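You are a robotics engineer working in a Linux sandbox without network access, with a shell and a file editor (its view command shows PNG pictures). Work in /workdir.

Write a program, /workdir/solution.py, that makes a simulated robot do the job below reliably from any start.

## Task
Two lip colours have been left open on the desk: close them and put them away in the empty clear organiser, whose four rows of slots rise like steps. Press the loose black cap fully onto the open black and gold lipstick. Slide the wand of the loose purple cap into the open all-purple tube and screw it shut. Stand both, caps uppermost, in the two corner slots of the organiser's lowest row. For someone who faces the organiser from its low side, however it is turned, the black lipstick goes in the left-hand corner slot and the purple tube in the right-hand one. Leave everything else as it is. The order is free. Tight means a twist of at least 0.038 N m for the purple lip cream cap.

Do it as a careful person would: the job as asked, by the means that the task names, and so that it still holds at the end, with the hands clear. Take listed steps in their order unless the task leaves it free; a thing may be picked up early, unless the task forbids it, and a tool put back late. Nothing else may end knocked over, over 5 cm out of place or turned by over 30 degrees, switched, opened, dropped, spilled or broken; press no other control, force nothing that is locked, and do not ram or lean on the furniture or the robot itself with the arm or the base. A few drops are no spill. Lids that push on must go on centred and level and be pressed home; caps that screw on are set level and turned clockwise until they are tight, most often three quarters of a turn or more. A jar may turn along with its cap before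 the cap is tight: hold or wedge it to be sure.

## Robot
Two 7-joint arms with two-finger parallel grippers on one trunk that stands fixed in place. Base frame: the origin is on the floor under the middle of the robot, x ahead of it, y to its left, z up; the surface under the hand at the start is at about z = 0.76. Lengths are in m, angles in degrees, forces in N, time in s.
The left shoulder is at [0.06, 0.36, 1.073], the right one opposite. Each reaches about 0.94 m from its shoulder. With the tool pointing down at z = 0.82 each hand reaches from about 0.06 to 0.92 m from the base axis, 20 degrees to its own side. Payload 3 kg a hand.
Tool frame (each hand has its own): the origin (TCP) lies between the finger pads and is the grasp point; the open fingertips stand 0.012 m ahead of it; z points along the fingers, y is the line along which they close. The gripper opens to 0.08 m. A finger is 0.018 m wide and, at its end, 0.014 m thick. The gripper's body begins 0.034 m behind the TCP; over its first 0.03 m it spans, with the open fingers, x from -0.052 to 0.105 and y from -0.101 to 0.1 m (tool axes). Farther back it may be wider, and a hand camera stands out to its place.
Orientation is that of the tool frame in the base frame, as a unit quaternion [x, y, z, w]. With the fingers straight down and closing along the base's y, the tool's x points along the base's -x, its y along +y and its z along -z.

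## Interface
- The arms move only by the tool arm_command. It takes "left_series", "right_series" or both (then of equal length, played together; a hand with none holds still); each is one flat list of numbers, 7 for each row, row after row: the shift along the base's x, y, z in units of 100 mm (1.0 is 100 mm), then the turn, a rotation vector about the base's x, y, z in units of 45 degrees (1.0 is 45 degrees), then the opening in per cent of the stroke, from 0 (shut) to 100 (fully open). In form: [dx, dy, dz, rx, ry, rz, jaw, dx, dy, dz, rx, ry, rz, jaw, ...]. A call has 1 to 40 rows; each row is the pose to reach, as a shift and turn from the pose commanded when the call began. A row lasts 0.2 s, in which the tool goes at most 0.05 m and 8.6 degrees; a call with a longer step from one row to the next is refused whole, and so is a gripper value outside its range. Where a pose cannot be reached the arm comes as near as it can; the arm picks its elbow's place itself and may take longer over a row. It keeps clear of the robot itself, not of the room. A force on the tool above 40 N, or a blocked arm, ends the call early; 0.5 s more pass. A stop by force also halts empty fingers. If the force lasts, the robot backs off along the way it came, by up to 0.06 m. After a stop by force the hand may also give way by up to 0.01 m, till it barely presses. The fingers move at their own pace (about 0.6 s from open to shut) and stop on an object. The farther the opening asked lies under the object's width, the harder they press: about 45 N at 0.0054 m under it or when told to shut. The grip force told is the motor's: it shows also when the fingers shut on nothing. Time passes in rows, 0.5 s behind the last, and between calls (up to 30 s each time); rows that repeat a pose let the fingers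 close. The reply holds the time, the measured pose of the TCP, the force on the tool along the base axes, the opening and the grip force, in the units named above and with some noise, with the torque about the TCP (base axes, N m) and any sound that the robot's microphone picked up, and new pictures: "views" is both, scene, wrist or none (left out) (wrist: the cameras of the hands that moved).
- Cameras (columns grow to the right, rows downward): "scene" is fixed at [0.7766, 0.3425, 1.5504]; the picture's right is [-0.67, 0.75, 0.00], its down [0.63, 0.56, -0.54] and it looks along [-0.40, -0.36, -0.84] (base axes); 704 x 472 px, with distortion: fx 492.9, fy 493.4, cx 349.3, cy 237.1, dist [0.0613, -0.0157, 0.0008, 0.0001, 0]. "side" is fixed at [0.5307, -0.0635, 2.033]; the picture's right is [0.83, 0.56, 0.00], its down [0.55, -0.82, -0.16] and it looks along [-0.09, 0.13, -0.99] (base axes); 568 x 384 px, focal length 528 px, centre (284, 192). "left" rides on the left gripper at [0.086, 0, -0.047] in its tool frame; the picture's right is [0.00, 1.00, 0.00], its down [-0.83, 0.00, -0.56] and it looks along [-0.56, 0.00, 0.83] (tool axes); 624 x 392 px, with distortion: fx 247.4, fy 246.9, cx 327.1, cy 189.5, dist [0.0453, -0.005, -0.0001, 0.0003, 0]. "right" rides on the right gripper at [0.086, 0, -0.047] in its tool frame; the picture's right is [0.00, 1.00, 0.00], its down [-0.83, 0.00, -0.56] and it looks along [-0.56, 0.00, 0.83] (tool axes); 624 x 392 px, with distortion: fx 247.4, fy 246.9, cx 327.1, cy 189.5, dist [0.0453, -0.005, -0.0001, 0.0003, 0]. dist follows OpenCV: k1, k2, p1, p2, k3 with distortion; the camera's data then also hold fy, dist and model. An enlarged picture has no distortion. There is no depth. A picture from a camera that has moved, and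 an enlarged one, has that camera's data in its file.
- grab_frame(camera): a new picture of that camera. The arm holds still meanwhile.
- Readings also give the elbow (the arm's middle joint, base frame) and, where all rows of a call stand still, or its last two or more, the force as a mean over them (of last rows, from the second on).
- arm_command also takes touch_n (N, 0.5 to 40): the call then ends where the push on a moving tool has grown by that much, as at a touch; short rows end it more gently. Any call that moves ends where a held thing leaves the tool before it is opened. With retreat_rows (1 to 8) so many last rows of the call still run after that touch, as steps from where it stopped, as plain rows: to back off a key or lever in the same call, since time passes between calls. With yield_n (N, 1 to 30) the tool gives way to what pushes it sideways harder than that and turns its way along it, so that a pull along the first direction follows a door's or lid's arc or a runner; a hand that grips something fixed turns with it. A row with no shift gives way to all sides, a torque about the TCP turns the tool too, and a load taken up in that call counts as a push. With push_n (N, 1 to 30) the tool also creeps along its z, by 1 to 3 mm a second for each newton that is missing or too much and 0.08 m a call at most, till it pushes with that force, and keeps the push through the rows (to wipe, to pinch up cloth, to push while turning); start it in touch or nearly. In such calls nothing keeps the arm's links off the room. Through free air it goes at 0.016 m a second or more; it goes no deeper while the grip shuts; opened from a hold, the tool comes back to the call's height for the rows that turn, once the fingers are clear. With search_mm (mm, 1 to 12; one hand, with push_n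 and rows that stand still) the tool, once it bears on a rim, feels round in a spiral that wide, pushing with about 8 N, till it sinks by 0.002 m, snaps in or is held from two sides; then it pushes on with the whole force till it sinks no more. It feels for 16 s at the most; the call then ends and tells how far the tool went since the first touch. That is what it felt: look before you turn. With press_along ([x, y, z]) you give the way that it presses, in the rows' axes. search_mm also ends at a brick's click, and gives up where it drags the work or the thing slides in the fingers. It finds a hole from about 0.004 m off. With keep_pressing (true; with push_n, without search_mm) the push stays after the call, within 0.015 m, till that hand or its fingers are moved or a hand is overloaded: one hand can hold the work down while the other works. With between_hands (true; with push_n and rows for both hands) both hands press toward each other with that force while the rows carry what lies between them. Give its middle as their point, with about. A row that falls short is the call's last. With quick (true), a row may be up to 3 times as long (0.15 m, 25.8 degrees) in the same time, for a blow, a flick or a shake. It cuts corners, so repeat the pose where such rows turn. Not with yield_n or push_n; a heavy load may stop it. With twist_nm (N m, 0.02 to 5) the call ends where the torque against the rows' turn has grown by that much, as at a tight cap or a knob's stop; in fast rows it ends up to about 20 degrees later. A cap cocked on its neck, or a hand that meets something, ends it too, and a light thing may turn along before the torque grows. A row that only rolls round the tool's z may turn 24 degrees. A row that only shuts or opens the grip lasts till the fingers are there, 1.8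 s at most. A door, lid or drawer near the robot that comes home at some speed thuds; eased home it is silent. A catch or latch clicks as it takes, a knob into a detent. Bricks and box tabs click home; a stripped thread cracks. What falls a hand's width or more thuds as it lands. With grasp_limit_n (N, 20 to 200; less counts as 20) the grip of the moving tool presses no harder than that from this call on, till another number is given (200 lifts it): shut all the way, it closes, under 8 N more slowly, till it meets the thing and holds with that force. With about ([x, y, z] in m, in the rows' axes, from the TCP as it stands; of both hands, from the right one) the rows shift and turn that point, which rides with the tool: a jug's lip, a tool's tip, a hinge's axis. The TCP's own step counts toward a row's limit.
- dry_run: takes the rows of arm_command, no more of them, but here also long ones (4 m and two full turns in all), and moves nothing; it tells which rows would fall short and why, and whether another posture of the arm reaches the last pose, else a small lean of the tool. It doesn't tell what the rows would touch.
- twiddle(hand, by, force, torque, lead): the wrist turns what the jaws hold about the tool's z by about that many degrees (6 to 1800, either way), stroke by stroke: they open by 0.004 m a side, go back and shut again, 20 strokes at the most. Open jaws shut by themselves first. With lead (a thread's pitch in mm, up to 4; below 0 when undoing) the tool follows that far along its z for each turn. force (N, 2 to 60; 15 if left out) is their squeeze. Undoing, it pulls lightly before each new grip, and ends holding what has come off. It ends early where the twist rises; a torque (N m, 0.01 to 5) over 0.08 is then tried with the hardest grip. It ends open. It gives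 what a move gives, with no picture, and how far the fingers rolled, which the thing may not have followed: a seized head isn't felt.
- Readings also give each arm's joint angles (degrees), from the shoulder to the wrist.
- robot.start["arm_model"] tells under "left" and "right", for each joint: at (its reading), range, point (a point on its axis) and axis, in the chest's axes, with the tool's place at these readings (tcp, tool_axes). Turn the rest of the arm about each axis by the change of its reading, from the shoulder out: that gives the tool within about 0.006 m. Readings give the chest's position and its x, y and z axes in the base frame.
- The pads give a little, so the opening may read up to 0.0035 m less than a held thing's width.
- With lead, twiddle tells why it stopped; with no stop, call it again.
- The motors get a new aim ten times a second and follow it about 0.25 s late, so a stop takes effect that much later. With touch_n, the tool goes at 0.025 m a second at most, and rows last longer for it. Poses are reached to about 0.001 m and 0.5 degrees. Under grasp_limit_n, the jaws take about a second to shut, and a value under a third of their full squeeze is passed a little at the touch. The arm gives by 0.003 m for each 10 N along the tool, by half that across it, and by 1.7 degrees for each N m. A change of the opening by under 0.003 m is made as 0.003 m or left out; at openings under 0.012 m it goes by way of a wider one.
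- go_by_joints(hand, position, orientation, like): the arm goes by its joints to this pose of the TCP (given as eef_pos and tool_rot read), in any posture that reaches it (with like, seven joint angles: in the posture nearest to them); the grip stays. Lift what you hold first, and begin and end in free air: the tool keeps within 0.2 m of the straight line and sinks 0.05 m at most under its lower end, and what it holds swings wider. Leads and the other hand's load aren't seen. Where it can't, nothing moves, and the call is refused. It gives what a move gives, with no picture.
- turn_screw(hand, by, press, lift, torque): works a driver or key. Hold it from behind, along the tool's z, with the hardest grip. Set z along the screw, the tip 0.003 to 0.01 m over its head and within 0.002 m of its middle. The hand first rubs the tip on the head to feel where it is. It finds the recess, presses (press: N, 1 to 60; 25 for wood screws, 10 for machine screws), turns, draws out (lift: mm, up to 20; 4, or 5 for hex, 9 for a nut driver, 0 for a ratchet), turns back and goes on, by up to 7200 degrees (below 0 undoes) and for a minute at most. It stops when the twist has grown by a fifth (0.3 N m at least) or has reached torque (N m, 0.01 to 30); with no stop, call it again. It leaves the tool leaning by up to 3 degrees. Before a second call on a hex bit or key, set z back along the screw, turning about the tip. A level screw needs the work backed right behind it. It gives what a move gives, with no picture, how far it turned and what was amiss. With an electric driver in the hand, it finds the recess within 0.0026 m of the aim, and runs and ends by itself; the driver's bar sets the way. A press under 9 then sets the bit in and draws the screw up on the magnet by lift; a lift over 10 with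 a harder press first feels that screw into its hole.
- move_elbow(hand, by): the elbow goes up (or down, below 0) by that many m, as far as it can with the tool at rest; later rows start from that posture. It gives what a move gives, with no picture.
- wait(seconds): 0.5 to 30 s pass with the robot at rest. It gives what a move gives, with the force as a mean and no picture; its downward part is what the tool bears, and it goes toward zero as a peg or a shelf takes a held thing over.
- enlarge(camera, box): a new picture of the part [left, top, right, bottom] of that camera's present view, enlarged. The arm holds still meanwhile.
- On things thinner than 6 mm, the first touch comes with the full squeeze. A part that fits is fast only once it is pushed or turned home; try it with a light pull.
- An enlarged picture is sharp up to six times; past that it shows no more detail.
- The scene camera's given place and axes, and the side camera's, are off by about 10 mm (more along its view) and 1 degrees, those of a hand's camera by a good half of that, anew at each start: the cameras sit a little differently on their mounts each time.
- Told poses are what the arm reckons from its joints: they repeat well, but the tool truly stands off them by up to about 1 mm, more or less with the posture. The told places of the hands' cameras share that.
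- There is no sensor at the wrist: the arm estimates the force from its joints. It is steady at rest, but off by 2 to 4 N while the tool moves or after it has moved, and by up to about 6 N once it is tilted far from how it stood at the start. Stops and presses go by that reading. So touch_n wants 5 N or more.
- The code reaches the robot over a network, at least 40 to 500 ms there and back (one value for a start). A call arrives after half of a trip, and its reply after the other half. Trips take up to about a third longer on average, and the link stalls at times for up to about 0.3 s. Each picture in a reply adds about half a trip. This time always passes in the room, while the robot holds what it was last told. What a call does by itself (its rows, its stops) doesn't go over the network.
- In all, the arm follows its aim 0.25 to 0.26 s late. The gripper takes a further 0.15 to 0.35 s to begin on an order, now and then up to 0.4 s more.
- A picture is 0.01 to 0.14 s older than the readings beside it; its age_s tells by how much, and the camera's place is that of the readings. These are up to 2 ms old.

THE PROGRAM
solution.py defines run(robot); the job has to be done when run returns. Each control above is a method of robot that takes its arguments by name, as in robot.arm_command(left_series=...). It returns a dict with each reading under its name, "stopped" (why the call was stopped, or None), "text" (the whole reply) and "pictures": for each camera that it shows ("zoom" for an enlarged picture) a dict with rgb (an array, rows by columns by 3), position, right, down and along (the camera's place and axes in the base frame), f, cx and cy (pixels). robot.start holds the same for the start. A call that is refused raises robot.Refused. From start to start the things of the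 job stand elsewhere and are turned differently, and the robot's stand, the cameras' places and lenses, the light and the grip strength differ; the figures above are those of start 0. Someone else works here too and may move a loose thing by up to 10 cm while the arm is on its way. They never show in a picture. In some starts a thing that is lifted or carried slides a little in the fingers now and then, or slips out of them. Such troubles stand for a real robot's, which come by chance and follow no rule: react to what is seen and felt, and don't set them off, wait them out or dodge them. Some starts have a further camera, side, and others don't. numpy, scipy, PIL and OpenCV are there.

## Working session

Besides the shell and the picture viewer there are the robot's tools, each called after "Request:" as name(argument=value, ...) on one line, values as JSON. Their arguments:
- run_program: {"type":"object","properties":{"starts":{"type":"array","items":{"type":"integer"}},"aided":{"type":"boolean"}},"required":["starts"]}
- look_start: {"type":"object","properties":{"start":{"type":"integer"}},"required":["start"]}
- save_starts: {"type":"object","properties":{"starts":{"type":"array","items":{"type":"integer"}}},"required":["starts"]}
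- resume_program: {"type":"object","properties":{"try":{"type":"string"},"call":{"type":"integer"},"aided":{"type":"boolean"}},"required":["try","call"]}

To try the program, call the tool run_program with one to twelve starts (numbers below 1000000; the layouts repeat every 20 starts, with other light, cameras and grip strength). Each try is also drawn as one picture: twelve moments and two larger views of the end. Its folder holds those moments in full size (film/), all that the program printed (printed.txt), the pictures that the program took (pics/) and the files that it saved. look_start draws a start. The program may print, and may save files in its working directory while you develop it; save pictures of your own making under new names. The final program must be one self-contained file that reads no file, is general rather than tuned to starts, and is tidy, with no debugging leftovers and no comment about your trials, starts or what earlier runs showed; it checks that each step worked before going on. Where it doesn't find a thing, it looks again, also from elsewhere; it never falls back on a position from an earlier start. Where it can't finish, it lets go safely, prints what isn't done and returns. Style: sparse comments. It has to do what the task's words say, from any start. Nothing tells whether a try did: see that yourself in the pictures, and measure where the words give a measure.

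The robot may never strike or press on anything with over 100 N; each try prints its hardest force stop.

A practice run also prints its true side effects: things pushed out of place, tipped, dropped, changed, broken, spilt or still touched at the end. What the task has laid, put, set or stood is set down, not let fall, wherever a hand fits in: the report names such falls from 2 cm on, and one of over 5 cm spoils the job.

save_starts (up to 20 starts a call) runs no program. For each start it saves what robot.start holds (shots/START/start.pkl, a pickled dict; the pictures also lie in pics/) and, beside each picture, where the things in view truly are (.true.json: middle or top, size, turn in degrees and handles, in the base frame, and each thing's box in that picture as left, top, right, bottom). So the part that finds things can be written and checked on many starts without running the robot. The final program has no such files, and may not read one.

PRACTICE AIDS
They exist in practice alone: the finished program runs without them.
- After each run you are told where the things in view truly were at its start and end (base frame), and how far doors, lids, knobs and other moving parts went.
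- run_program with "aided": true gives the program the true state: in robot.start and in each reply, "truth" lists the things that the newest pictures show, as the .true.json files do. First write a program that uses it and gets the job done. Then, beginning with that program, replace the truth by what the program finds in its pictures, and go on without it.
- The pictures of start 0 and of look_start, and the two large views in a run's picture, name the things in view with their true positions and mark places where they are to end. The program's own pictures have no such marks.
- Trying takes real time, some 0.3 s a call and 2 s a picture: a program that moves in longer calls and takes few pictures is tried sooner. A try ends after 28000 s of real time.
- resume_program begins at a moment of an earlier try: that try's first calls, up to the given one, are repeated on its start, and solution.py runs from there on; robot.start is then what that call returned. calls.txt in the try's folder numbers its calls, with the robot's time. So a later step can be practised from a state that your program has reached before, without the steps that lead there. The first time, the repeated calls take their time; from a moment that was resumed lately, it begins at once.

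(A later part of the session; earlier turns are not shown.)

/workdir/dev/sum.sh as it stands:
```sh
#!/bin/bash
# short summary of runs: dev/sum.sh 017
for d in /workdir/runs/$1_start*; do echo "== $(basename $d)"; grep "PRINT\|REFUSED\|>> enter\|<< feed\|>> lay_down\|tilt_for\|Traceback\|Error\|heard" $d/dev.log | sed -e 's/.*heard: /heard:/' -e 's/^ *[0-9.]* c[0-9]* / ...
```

```bash
cd /workdir; grep -h "twiddle" runs/030_start120/dev.log runs/030_start625/dev.log | sed 's/Fl.*j7//' | cut -c1-520; dev/sum.sh 030 | cut -c1-330; for d in runs/030_*; do grep -c twiddle $d/dev.log; done | tr '\n' ' '
```

```text
 240.9 c195    . twiddle l [513.7  42.3 981.7] g 0.0265  -173.4 screw<join fingers rolled: 360.0 strokes: 3
 261.0 c196    . twiddle l [514.1  42.6 982. ] g 0.0274  -0.9 screw<join fingers rolled: 1.0 strokes: 2 stopped: the twist at the wrist rose to the torque asked for
 273.0 c197    . twiddle l [513.4  42.4 982.2] g 0.0265  -6.8 screw<join fingers rolled: 2.0 strokes: 2 stopped: the twist at the wrist rose to the torque asked for
 365.6 c307    . twiddle l [514.2  43.5 980.8] g 0.0264  -116.2 screw<join fingers rolled: 314.0 strokes: 4 stopped: the twist at the wrist rose to the torque asked for
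 377.6 c308    . twiddle l [514.   43.8 980.8] g 0.0264  -124.6 screw<join fingers rolled: 2.0 strokes: 2 stopped: the twist at the wrist rose to the torque asked for
 389.6 c309    . twiddle l [514.2  43.7 980.8] g 0.0264  -132.6 screw<join fingers rolled: 2.0 strokes: 2 stopped: the twist at the wrist rose to the torque asked for
== 030_start1029
E T F heard:snap T F T PRINT purple lip cream: the open tube is not where it was E F E F T << tilt_for 0 F T PRINT Both are closed and stand in their slots. 

== 030_start120
E F heard:snap T F T E F E F T << tilt_for 0 F T PRINT Both are closed and stand in their slots. 

== 030_start221
E F heard:snap T F T PRINT purple lip cream: the open tube is not where it was E F E F T << tilt_for 0 F T PRINT Both are closed and stand in their slots. 

== 030_start322
E F heard:snap T F T heard:thud stopped (right hand): the held thing left the tool; the commanded pose is now the measured one PRINT purple lip cream: the open tube slipped out of the right hand E F E F T << tilt_for 0 F T PRINT Both are closed and stand in their slots. 

== 030_start423
E F heard:snap T F T E F E F T << tilt_for 0 F T PRINT Both are closed and stand in their slots. 

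== 030_start524
E F heard:snap T F T E F E F T << tilt_for 0 F T PRINT Both are closed and stand in their slots. 

== 030_start625
E F heard:snap T F T PRINT purple lip cream: the purple cap slipped out of the left hand heard:thud >> lay_down left F PRINT purple lip cream: the purple cap had to be moved to a free place first >> lay_down right F E F E F T << tilt_for 0 F T PRINT Both are closed and stand in their slots. 

== 030_start726
E F heard:snap T F T E F E F T << tilt_for 0 F T PRINT Both are closed and stand in their slots. 

== 030_start827
E F heard:snap T F T PRINT purple lip cream: the open tube is not where it was E F E F T << tilt_for 0 F T PRINT Both are closed and stand in their slots. 

== 030_start928
E F heard:snap T F T E F E F T << tilt_for 0 F T PRINT Both are closed and stand in their slots. 

3 3 3 3 3 3 3 3 3 3 
```

View /workdir/runs/030_start625/film.png

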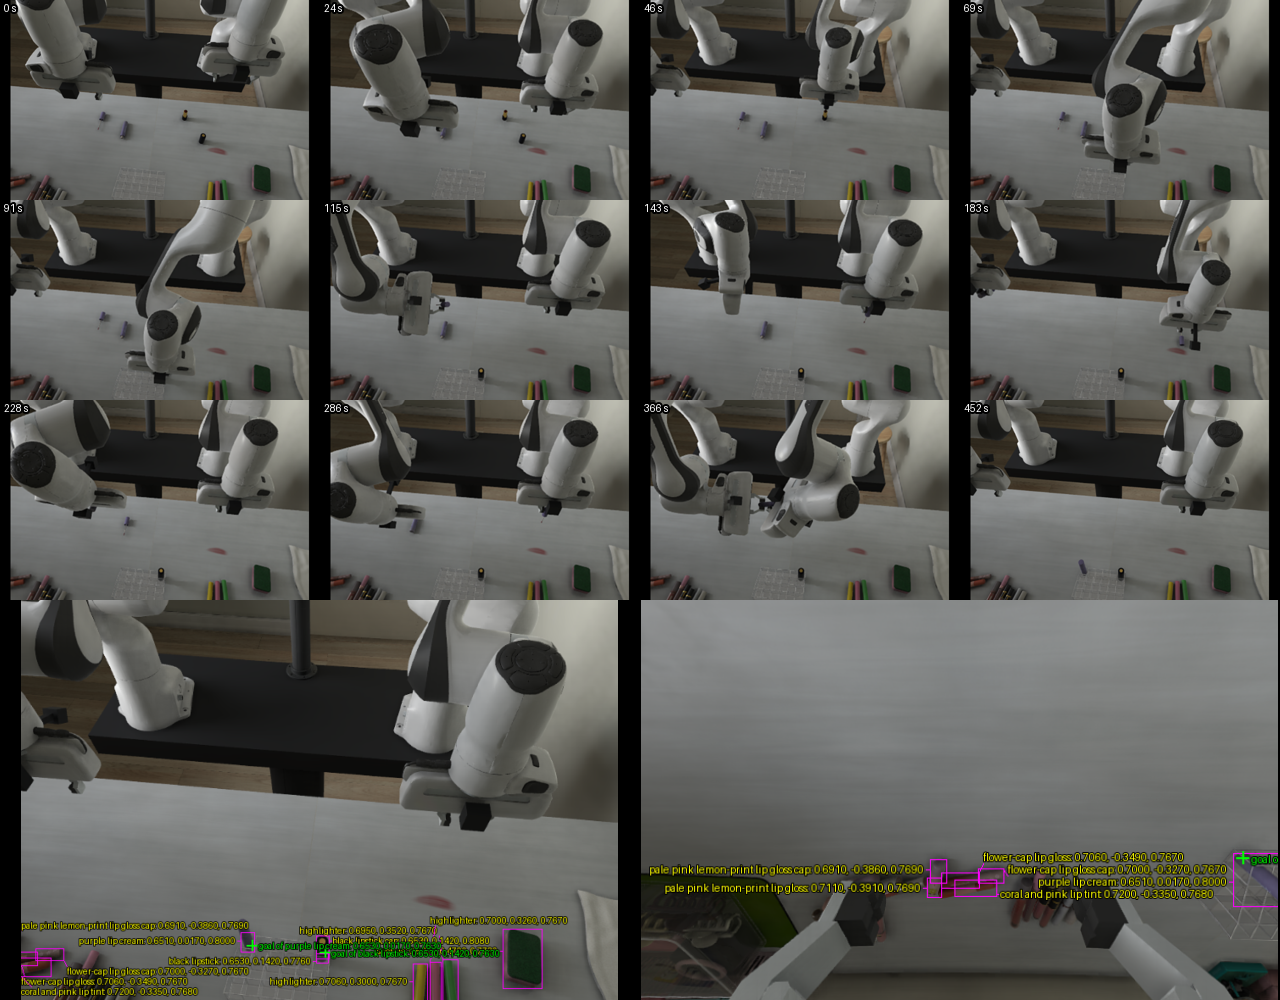

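```bash
cd /workdir && cat dev/build.sh && dev/build.sh final && wc -l solution.py && sed -n 1,480p solution.py
```

```text
#!/bin/bash
cd /workdir; cat src/a_vision.py src/b_robot.py src/c_job.py > solution.py
[ "$1" = final ] || cat dev/hooks.py >> solution.py
[ -n "$2" ] && cat "$2" >> solution.py
python3 -m py_compile solution.py && rm -rf __pycache__ && wc solution.py
 1389  8006 66233 solution.py
1389 solution.py
"""Close the black lipstick and the purple lip cream and stand them in the organiser's front corners.

Everything is located with the hand cameras, by fitting outline models to enlarged pictures.
Lengths are in m, except in the shape tables, which are in mm.
"""
import re
from collections import namedtuple
from contextlib import suppress
from copy import copy

import cv2
import numpy as np
from scipy.linalg import block_diag
from scipy.spatial.transform import Rotation

UP = np.array([0.0, 0.0, 1.0])
DESK = 0.76
RANDOM = np.random.default_rng(0)


class Setback(Exception):
    """A step did not work; the job is taken up again from what is then seen."""


class OutOfReach(Setback):
    """An arm cannot get to a pose."""


# ---------------------------------------------------------------- geometry

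def dot(a, b):
    return (a * b).sum(-1, keepdims=True)


def length(v):
    return np.linalg.norm(v, axis=-1)


def unit(v):
    v = np.asarray(v, float)
    return v / (length(v)[..., None] + 1e-12)


def across(v, axis):
    return v - dot(v, axis) * axis


def ramp(x, zero, one):
    return np.clip((x - zero) / (one - zero), 0, 1)


def turn(axis, degrees):
    return Rotation.from_rotvec(unit(axis) * degrees, degrees=True).as_matrix()


def rotvec(R):
    return Rotation.from_matrix(R).as_rotvec(degrees=True)


def frame(z, x):
    z = unit(z)
    x = unit(across(x, z))
    return np.column_stack([x, np.cross(z, x), z])


def headings(step):
    angle = np.radians(np.arange(0, 360, step))
    return np.column_stack([np.cos(angle), np.sin(angle), 0 * angle])


def lattice(*ranges):
    return np.stack(np.meshgrid(*ranges, indexing='ij'), -1).reshape(-1, len(ranges))


# ---------------------------------------------------------------- shapes

class Round:
    """A turned part: pieces (from, to, radius, fillet, fillet, colour) and rings (height, radius, colour).

    A fillet of None marks an end that shows no edge. Grips: the heights for taking it from the side and the top.
    """
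    bright = False

    def __init__(self, name, grips, pieces, rings=()):
        self.name, self.pieces = name, pieces
        self.side_grip, self.top_grip = np.array(grips) / 1000
        self.low = min(piece[0] for piece in pieces) / 1000
        self.top = max(piece[1] for piece in pieces) / 1000
        self.radius, self.middle, self.hue = pieces[0][2] / 1000, pieces[0][1] / 2000, pieces[0][5]
        rows, colours = [], []
        for k, (h0, h1, r, f0, f1, colour) in enumerate(pieces):
            heights = np.linspace(h0 + (f0 or 0) + 0.6, h1 - (f1 or 0) - 0.6, int((h1 - h0) / 5) + 4)
            rows += [(h, r, 0, 0, t, k) for h in heights for t in (-1, 1)]
            for end, h, f in ((-1, h0, f0), (1, h1, f1)):
                if f is not None:
                    rows += [(h - end * f, r - f, f, end, t, k) for t in np.linspace(-0.85, 0.85, 9)]
            colours.append(colour)
        for h, r, colour in rings:
            rows += [(h, r, 0, 2, t, len(colours)) for t in np.linspace(-1, 1, 12, endpoint=False)]
            colours.append(colour)
        rows = np.array(rows).T
        self.h, self.r, self.fillet = rows[:3, :, None] / 1000
        self.end, self.t = rows[3:5, :, None]
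        self.colour = np.array(colours)[rows[5].astype(int)]
        self.thickness = self.r + self.fillet
        # Each side and end counts the same within a colour, and each colour the same within the shape.
        group = rows[5] * 4 + rows[3]
        self.weight = (self.colour != '') / (group == group[:, None]).sum(1)
        kind = np.where(rows[3] == 2, self.hue, self.colour)
        self.weight /= (kind == kind[:, None]) @ self.weight + 1e-9
        self.weight /= self.weight.sum()
        # A top face may lie in a hand's shadow.
        self.colour = np.where((rows[3] == 1) & (self.colour == 'purple'), 'shaded', self.colour)

    def outline(self, p, a, eye):
        """Points of the edges as seen from eye, with their outward normals."""
        p, a = p[..., None, :], a[..., None, :]
        out = across(eye - p, a)
        graze = np.arccos(np.minimum(self.thickness / (length(out)[..., None] + 1e-9), 1))
        end_on = (dot(eye - p, a) - self.h) * self.end > 0
        angle = np.where(end_on, np.pi - self.t * (np.pi - graze), self.t * graze)
        angle = np.where(self.end == 2, self.t * np.pi, angle)
        radial = np.cos(angle) * unit(out) + np.sin(angle) * np.cross(a, unit(out))
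        X = p + self.h * a + self.r * radial
        N = unit(np.cross(np.where(self.end == 0, a, np.cross(a, radial)), X - eye))
        N *= np.sign(dot(N, radial + a * self.end * (self.end % 2)))
        return X + self.fillet * N, N

    def hides(self, p, a, X, eye):
        ray = unit(eye - X)
        h, rise = (X - p) @ a, ray @ a + 1e-9
        off, ray = across(X - p, a), across(ray, a)
        pace = length(ray) ** 2 + 1e-9
        nearest = -dot(off, ray)[:, 0] / pace
        miss = length(off) ** 2 - nearest ** 2 * pace
        hidden = np.zeros(len(X), bool)
        for h0, h1, r, f0, f1, _ in self.pieces:
            cut = 0.15 + 0.3 * max(f0 or 0, f1 or 0)
            half = np.sqrt(np.maximum(((r - cut) / 1000) ** 2 - miss, 0) / pace)
            ends = (np.array([[h0 + cut], [h1 - cut]]) / 1000 - h) / rise
            hidden |= np.maximum(nearest - half, ends.min(0)).clip(0) < np.minimum(nearest + half, ends.max(0))
        return hidden

    def balls(self, p, a):
        return np.array([[*(p + a * h / 1000), r / 1000]
                         for h0, h1, r, *_ in self.pieces for h in np.linspace(h0, h1, 6)])


class Wires:
    """Straight edges, or bright lines, in the axes (a, UP x a, UP)."""
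    middle = 0.0

    def __init__(self, name, segments, count, bright):
        start, end = np.array(segments, float).transpose(1, 0, 2) / 1000
        self.name, self.bright = name, bright
        self.points = np.linspace(start, end, count, axis=1).reshape(-1, 3)
        self.along = np.repeat(unit(end - start), count, 0)

    def outline(self, p, a, eye):
        axes = np.array([a, np.cross(UP, a), UP])
        X = p + self.points @ axes
        return X, unit(np.cross(self.along @ axes, X - eye))

    def hides(self, p, a, X, eye):
        return np.zeros(len(X), bool)

    def balls(self, p, a):
        return np.c_[self.outline(p, a, UP)[0], np.full(len(self.points), 0.002)]


def pad_edges(gap):
    half = gap * 500
    edges = [((7.75, 2, 10.42), (7.75, 7.5, 10.42)), ((-8.5, 2, -5.7), (-8.5, 7.5, -5.7)),
             ((8.75, 9.41, 9), (8.75, 9.48, -4)), ((6, 8.03, -6), (-7, 8.02, -6))]
    return Wires('pads', [[(x, s * (half + y), z) for x, y, z in edge] for edge in edges for s in (-1, 1)], 8, False)


def organiser_lines():
    """Tops of the walls; the axis points from the low side to the high side."""
    walls = list(zip((-50, -25, 0, 25, 50), (27, 37, 47, 57, 63)))
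    columns = (-75.2, -50, -25, 0, 25, 50, 75.2)
    lines = [[(x, y + 6, z), (x, y + 19, z)] for x, z in walls for y in columns[:-1]]
    for (x, z0), (_, z1) in zip(walls, walls[1:]):
        lines += [[(x + d, y, z0 + (z1 - z0) * d / 25 - 0.4) for d in (6, 19)] for y in columns]
    return Wires('organiser', lines, 3, True)


ORGANISER = organiser_lines()
SLOT_PITCH, SLOT_FLOOR, SLOT_WALL = 0.025, 0.003, 0.034

# corner: +1 is the left of someone facing the low side; seat: height of the cap's rim when shut.
Product = namedtuple('Product', 'name corner seat screws cap body whole')
BLACK = Product(
    'black lipstick', 1, 0.021, False,
    Round('black cap', (7, 37), [(0, 48, 9.92, 0.6, 2.5, 'black')], [(48, 5.04, 'gold')]),
    Round('open lipstick', (5, 42), [(0, 21, 9.92, 1.0, 0.4, 'black'), (27, 52.4, 7.34, None, 0.3, 'gold'),
                                     (21, 27, 8.06, None, None, 'gold')]),
    Round('closed lipstick', (26, 58), [(0, 69, 9.92, 1.0, 2.5, 'black')], [(69, 5.04, 'gold')]))
PURPLE = Product(
    'purple lip cream', -1, 0.0652, True,
    Round('purple cap', (3, 31), [(0, 34, 8.45, 0.1, 1.4, 'purple'), (-35, 0, 1.24, None, None, ''),
                                  (-44.5, -38, 1.63, None, None, 'pink'), (-47.2, -44.5, 0.5, None, None, '')]),
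    Round('open tube', (22, 57), [(0, 64.8, 8.4, 2.4, 1.2, 'purple'), (64.8, 73.4, 4.55, None, 0.3, 'beige')],
          [(73.4, 2, '')]),
    Round('closed tube', (40, 88), [(0, 99.2, 8.42, 2.4, 1.4, 'purple')]))


class Thing:
    """A shape with its foot at p and its axis along a.

    It can slide and turn in the plane with normal n (anywhere if n is zero), and tip out of it by play degrees.
    """

    def __init__(self, shape, p, a, n=UP, play=0.2):
        self.shape, self.p, self.a, self.n, self.play = shape, np.array(p, float), unit(a), n, play
        self.give, self.colour, self.support = 0.0004, 1.0, 0.0

    def at(self, height):
        return self.p + self.a * height

    @property
    def centre(self):
        return self.at(self.shape.middle)

    @property
    def stands(self):
        return self.a[2] > 0.7

    @property
    def quality(self):
        return self.colour * self.support

    def balls(self):
        return self.shape.balls(self.p, self.a)

    def moved(self, p, R):
        return Thing(self.shape, p + R @ self.p, R @ self.a, R @ self.n, self.play)

    def reversed(self):
        return Thing(self.shape, self.at(self.shape.top), -self.a, self.n, self.play)

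    def slack(self):
        normal = np.outer(self.n, self.n)
        plane = np.eye(3) - normal
        return block_diag(0.005 ** 2 * plane + self.give ** 2 * normal,
                          np.radians(self.play) ** 2 * plane + np.radians(8) ** 2 * normal)

    def nudge(self, step):
        centre = self.centre + step[:3]
        self.a = Rotation.from_rotvec(step[3:]).apply(self.a)
        self.p = centre - self.a * self.shape.middle


# ---------------------------------------------------------------- vision

class View:
    """An undistorted picture, scaled so that the desk is white, with its camera's place and axes."""

    def __init__(self, picture, white, centre, axes, screens):
        self.rgb = cv2.GaussianBlur(picture['rgb'].astype(np.float32) / np.float32(white), (0, 0), 0.8)
        self.f, self.middle = picture['f'], np.array([picture['cx'], picture['cy']])
        self.centre, self.axes, self.screens, self.blockers = centre, axes, screens, []
        self.doubt = np.diag([0.0003] * 3 + [0.001] * 3) ** 2
        r, g, b = self.rgb.transpose(2, 0, 1)
        self.grey, light = (r + g + b) / 3, self.rgb.max(2)
        red, blue = ((c - g) * 100 / (r + g + b + 0.3) for c in (r, b))
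        self.maps = {
            'black': ramp(light, 0.55, 0.33),
            'gold': ramp(blue, -3, -7) * ramp(red, 1, 3),
            'purple': ramp(blue, 2.5, 5) * ramp(red, 8, 5) * ramp(red, -3, -1) * ramp(light, 0.15, 0.3),
            'pink': ramp(red, 6, 10),
            'beige': ramp(red - blue, 1.2, 2.6) * ramp(red, 7, 5),
            'plain': ramp(np.hypot(red, blue), 4, 2.5) * ramp(light, 0.4, 0.55)}
        self.maps['shaded'] = np.minimum(self.maps['purple'] + self.maps['black'], 1)

    def slack(self):
        return self.doubt

    def nudge(self, step):
        self.centre = self.centre + step[:3]
        self.axes = Rotation.from_rotvec(step[3:]).as_matrix() @ self.axes

    def pixel(self, X):
        d = (X - self.centre) @ self.axes
        return self.middle + self.f * d[..., :2] / np.maximum(d[..., 2:], 1e-3)

    def pixel_size(self, X):
        return np.abs((X - self.centre) @ self.axes[:, 2]) / self.f

    def sample(self, image, X):
        uv = self.pixel(X).astype(np.float32).reshape(-1, X.shape[-2], 2)
        values = cv2.remap(image, uv, None, cv2.INTER_LINEAR, borderMode=cv2.BORDER_REPLICATE)
        return values.reshape(X.shape[:-1] + image.shape[2:])

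    def shows(self, colour, point):
        return self.sample(self.maps[colour], point + lattice(*[(-0.002, 0, 0.002)] * 3)).mean() > 0.2

    def sees(self, X, beyond=0.0):
        """Which points are in the picture and neither behind a hand nor, by this share of the way, in front of one."""
        uv = self.pixel(X)
        seen = ((uv > 3) & (uv < np.array(self.grey.shape[::-1]) - 4)).all(1)
        for p, R, boxes in self.screens:
            ends = (boxes[:, :, None] - (X - p) @ R) / ((self.centre - X) @ R + 1e-9)
            seen &= (ends.min(1).max(-1).clip(-beyond) > ends.max(1).min(-1).clip(max=0.8)).all(0)
        return seen

    def ground(self, height, spacing, near=None, within=1.0):
        """Visible points of a level plane, over the part of the desk that the arms reach."""
        X = lattice(np.arange(0.25, 0.9, spacing), np.arange(-0.6, 0.6, spacing), [height])
        if near is not None:
            X = X[length((X - near)[:, :2]) < within]
        return X[self.sees(X)]

    def patches(self, colour, height, near, within):
        """Points of a level plane that show more of a colour than their surroundings."""
        X, image = self.ground(height, 0.004, near, within), self.maps[colour]
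        if len(X) == 0:
            return X
        width = int(0.06 * self.f / (self.centre[2] - DESK))
        excess = self.sample(image - cv2.blur(image, (width, width)), X[:, None])[:, 0]
        return RANDOM.permutation(X[excess > 0.25])[:600]

    def lines(self, size):
        """Thin lines that are brighter than their surroundings; size is that of a pixel."""
        fine = cv2.GaussianBlur(self.grey, (0, 0), max(0.0004 / size, 0.3))
        coarse = cv2.GaussianBlur(self.grey, (0, 0), max(0.0016 / size, 1.6))
        return ramp((fine - coarse) / (coarse + 0.1), 0.005, 0.03) * self.maps['plain']

    def seam(self, thing, height):
        """The strength of the best line that runs round a thing near this height."""
        out, angle = unit(across(self.centre - thing.at(height), thing.a)), np.linspace(-1.1, 1.1, 25)[:, None]
        ring = thing.shape.radius * (np.cos(angle) * out + np.sin(angle) * np.cross(thing.a, out))
        rgb = self.sample(self.rgb, thing.at(height + np.arange(-0.003, 0.0031, 0.0002)[:, None, None]) + ring)
        return length(np.median(rgb[3:] - rgb[:-3], axis=1)).max()

    def edges(self, shape, X, N, reach):
        """How far along N the nearest good edge, or bright line, lies from each point, and its strength."""
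        size, bright = self.pixel_size(X)[:, None], shape.bright
        width = max(round(0.0011 / size.mean()), 1) if bright else 1
        n = int(np.clip(reach / size.mean(), 3, 60)) + 2
        k = np.arange(-n - width, n + width + 1)
        path = X[:, None] + (k * size)[..., None] * N[:, None]
        aside = unit(np.cross(N, X - self.centre)) * (0.0015 if bright else 2 * size)
        profile = sum(self.sample(self.rgb, path + j * aside[:, None]) for j in (-1, 0, 1)) / 3
        before, here, after = profile[:, :-2 * width], profile[:, width:-width], profile[:, 2 * width:]
        gain = (2 * here - before - after).mean(-1).clip(0) if bright else length(after - before)
        k = k[width + 1:-width - 1]
        peak = (gain[:, 1:-1] >= gain[:, 2:]) & (gain[:, 1:-1] >= gain[:, :-2])
        merit = peak * np.sqrt(gain[:, 1:-1]) * np.exp(-(k / n) ** 2)
        if isinstance(shape, Round):
            merit *= 0.2 + self.contrast(shape, path.swapaxes(0, 1)[2:-2], N, 0.001).T.clip(0)
        best = merit.argmax(1)
        left, top, right = (gain[np.arange(len(X)), best + j] for j in range(3))
        shift = k[best] + np.clip(0.5 * (right - left) / (2 * top - left - right + 1e-6), -0.5, 0.5)
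        return shift * size[:, 0], top * peak.any(1)

    def contrast(self, shape, X, N, margin):
        """For each outline point: the shape's colour just inside, less that just outside."""
        inner, outer = X - N * np.minimum(margin, shape.thickness), X + N * margin
        score = np.zeros(X.shape[:-1])
        for colour in set(shape.colour) - {''}:
            own, image = shape.colour == colour, self.maps[colour]
            score[..., own] = self.sample(image, inner[..., own, :]) - self.sample(image, outer[..., own, :])
        return score


def visible(view, thing, things):
    X, N = thing.shape.outline(thing.p, thing.a, view.centre)
    seen = view.sees(X) & view.sees(X + 0.0015 * N, 0.08)
    for other in things + view.blockers:
        seen &= ~other.shape.hides(other.p, other.a, X, view.centre)
    if isinstance(thing.shape, Round):
        seen &= (thing.shape.end[:, 0] != 2) | (unit(view.centre - X) @ thing.a > 0.35)
    return X, N, seen


def colour_match(views, thing, things):
    """How well the colours change across a thing's outline, from 0 to 1; its main colour must be among them."""
    shape, score, share = thing.shape, 0.0, 0.0
    for view in views:
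        X, N, seen = visible(view, thing, things)
        score += view.contrast(shape, X, N, 0.0015) * shape.weight * seen
        share += shape.weight * (seen + 0.4 * ~view.sees(X))
    main = shape.colour == shape.hue
    return score.sum() / max(share.sum(), 0.25) * ramp(score[main].sum() / (share[main].sum() + 1e-6), 0.05, 0.3)


def fit(views, things, reach=0.002):
    """Move things and cameras, within their slack, until the outlines lie on edges; gives the slack left."""
    parts = views + things
    prior = np.linalg.inv(block_diag(*[part.slack() for part in parts]))
    moved = np.zeros(6 * len(parts))
    for span in np.geomspace(reach, 0.0005, 8):
        H, g = prior.copy(), -prior @ moved
        for j, thing in enumerate(things, len(views)):
            hits = []
            for i, view in enumerate(views):
                X, N, seen = visible(view, thing, things)
                error, strength = view.edges(thing.shape, X, N, span)
                size = view.pixel_size(X)
                noise = 0.0001 + 0.3 * size + 0.0002 * thing.shape.bright
                outlier = error / np.maximum(span * (0.3 + 200 * span), size)
                weight = seen * ramp(strength, 0.01, 0.07) / (1 + outlier ** 2) ** 2
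                J = np.zeros((len(X), len(moved)))
                J[:, 6 * i:6 * i + 6] = -np.c_[N, np.cross(X - view.centre, N)]
                J[:, 6 * j:6 * j + 6] = np.c_[N, np.cross(X - thing.centre, N)]
                H += J.T @ (J * (weight / noise ** 2)[:, None])
                g += J.T @ (error * weight / noise ** 2)
                hits += list(((np.abs(error) < 2 * noise) * ramp(strength, 0.02, 0.05))[seen])
            thing.support = np.sum(hits) / max(len(hits), 0.25 * len(X))
        step = np.linalg.solve(H, g)
        moved += step
        for part, share in zip(parts, step.reshape(-1, 6)):
            part.nudge(share)
    for thing in things:
        if isinstance(thing.shape, Round):
            thing.colour = colour_match(views, thing, things)
    return np.linalg.inv(H)


def distinct(score, centres, axes, count, apart):
    """Indices of the best guesses that differ from each other."""
    score, chosen = score.copy(), []
    while len(chosen) < count and score.max() > 0:
        chosen.append(score.argmax())
        score[(length(centres - centres[chosen[-1]]) < apart) & (axes @ axes[chosen[-1]] > 0.7)] = 0
    return chosen


def wander(centres, axes, shift, twist, n, play):
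    """Guesses shifted and turned, in the ways that a thing on the plane with normal n can."""
    twist = twist - across(twist, n) * (1 - play / 8)
    return centres + across(shift, n), unit(axes + np.cross(twist, axes))


def search(view, shape, centres, axes, n=UP, count=2, play=0.2):
    """From many guesses, climb to the places where the shape's colours fit best."""
    def score(centres, axes, margin):
        X, N = shape.outline(centres - axes * shape.middle, axes, view.centre)
        margin = max(margin, 1.2 * view.pixel_size(centres).mean())
        return view.contrast(shape, X, N, margin) @ (shape.weight + even) / 2

    if not len(centres):
        return []
    even = (shape.colour != '') / np.sum(shape.colour != '')
    kept = distinct(score(centres, axes, 0.003), centres, axes, 3 * count + 2, 0.008)
    if not kept:
        return []
    centres, axes, rows = centres[kept], axes[kept], np.arange(len(kept))
    for spread in (0.003, 0.002, 0.0015, 0.001, 0.0006, 0.0004):
        shift, twist = RANDOM.normal(0, spread, (2, len(kept), 50, 3)) * (np.arange(50) > 0)[:, None]
        centres, axes = wander(centres[:, None], axes[:, None], shift, twist / 0.03, n, play)
        scores = score(centres, axes, 0.0006 + spread)
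        best = scores.argmax(1)
        centres, axes, scores = centres[rows, best], axes[rows, best], scores[rows, best]
    things = []
    for i in distinct(scores, centres, axes, count, 0.012):
        things.append(Thing(shape, centres[i] - axes[i] * shape.middle, axes[i], n, play))
        things[-1].colour = scores[i]
    return things


def search_around(view, thing, shift, degrees):
    """The best colour fits near where a thing is thought to be."""
    step = RANDOM.uniform(-1, 1, (2, 1500, 3)) * RANDOM.uniform(0, 1, (1500, 1)) ** 0.5
    centres, axes = wander(thing.centre, thing.a, step[0] * shift, step[1] * np.radians(degrees), thing.n, thing.play)
    return search(view, thing.shape, centres, axes, thing.n, 2, thing.play)


def search_desk(view, shape, count, near=None, within=1.0):
    """The best colour fits of a shape that stands or lies on the desk."""
    found = []
    for height, axes in ((shape.middle, UP[None]), (shape.radius, headings(15)))[shape.low < 0:]:
        X = view.patches(shape.hue, DESK + height, near, within)
        found += search(view, shape, np.repeat(X, len(axes), 0), np.tile(axes, (len(X), 1)), UP, count)
    return found


def search_aloft(view, shape, near):
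    """The best colour fits of a shape that something props up, at any angle, in line with a point."""
```

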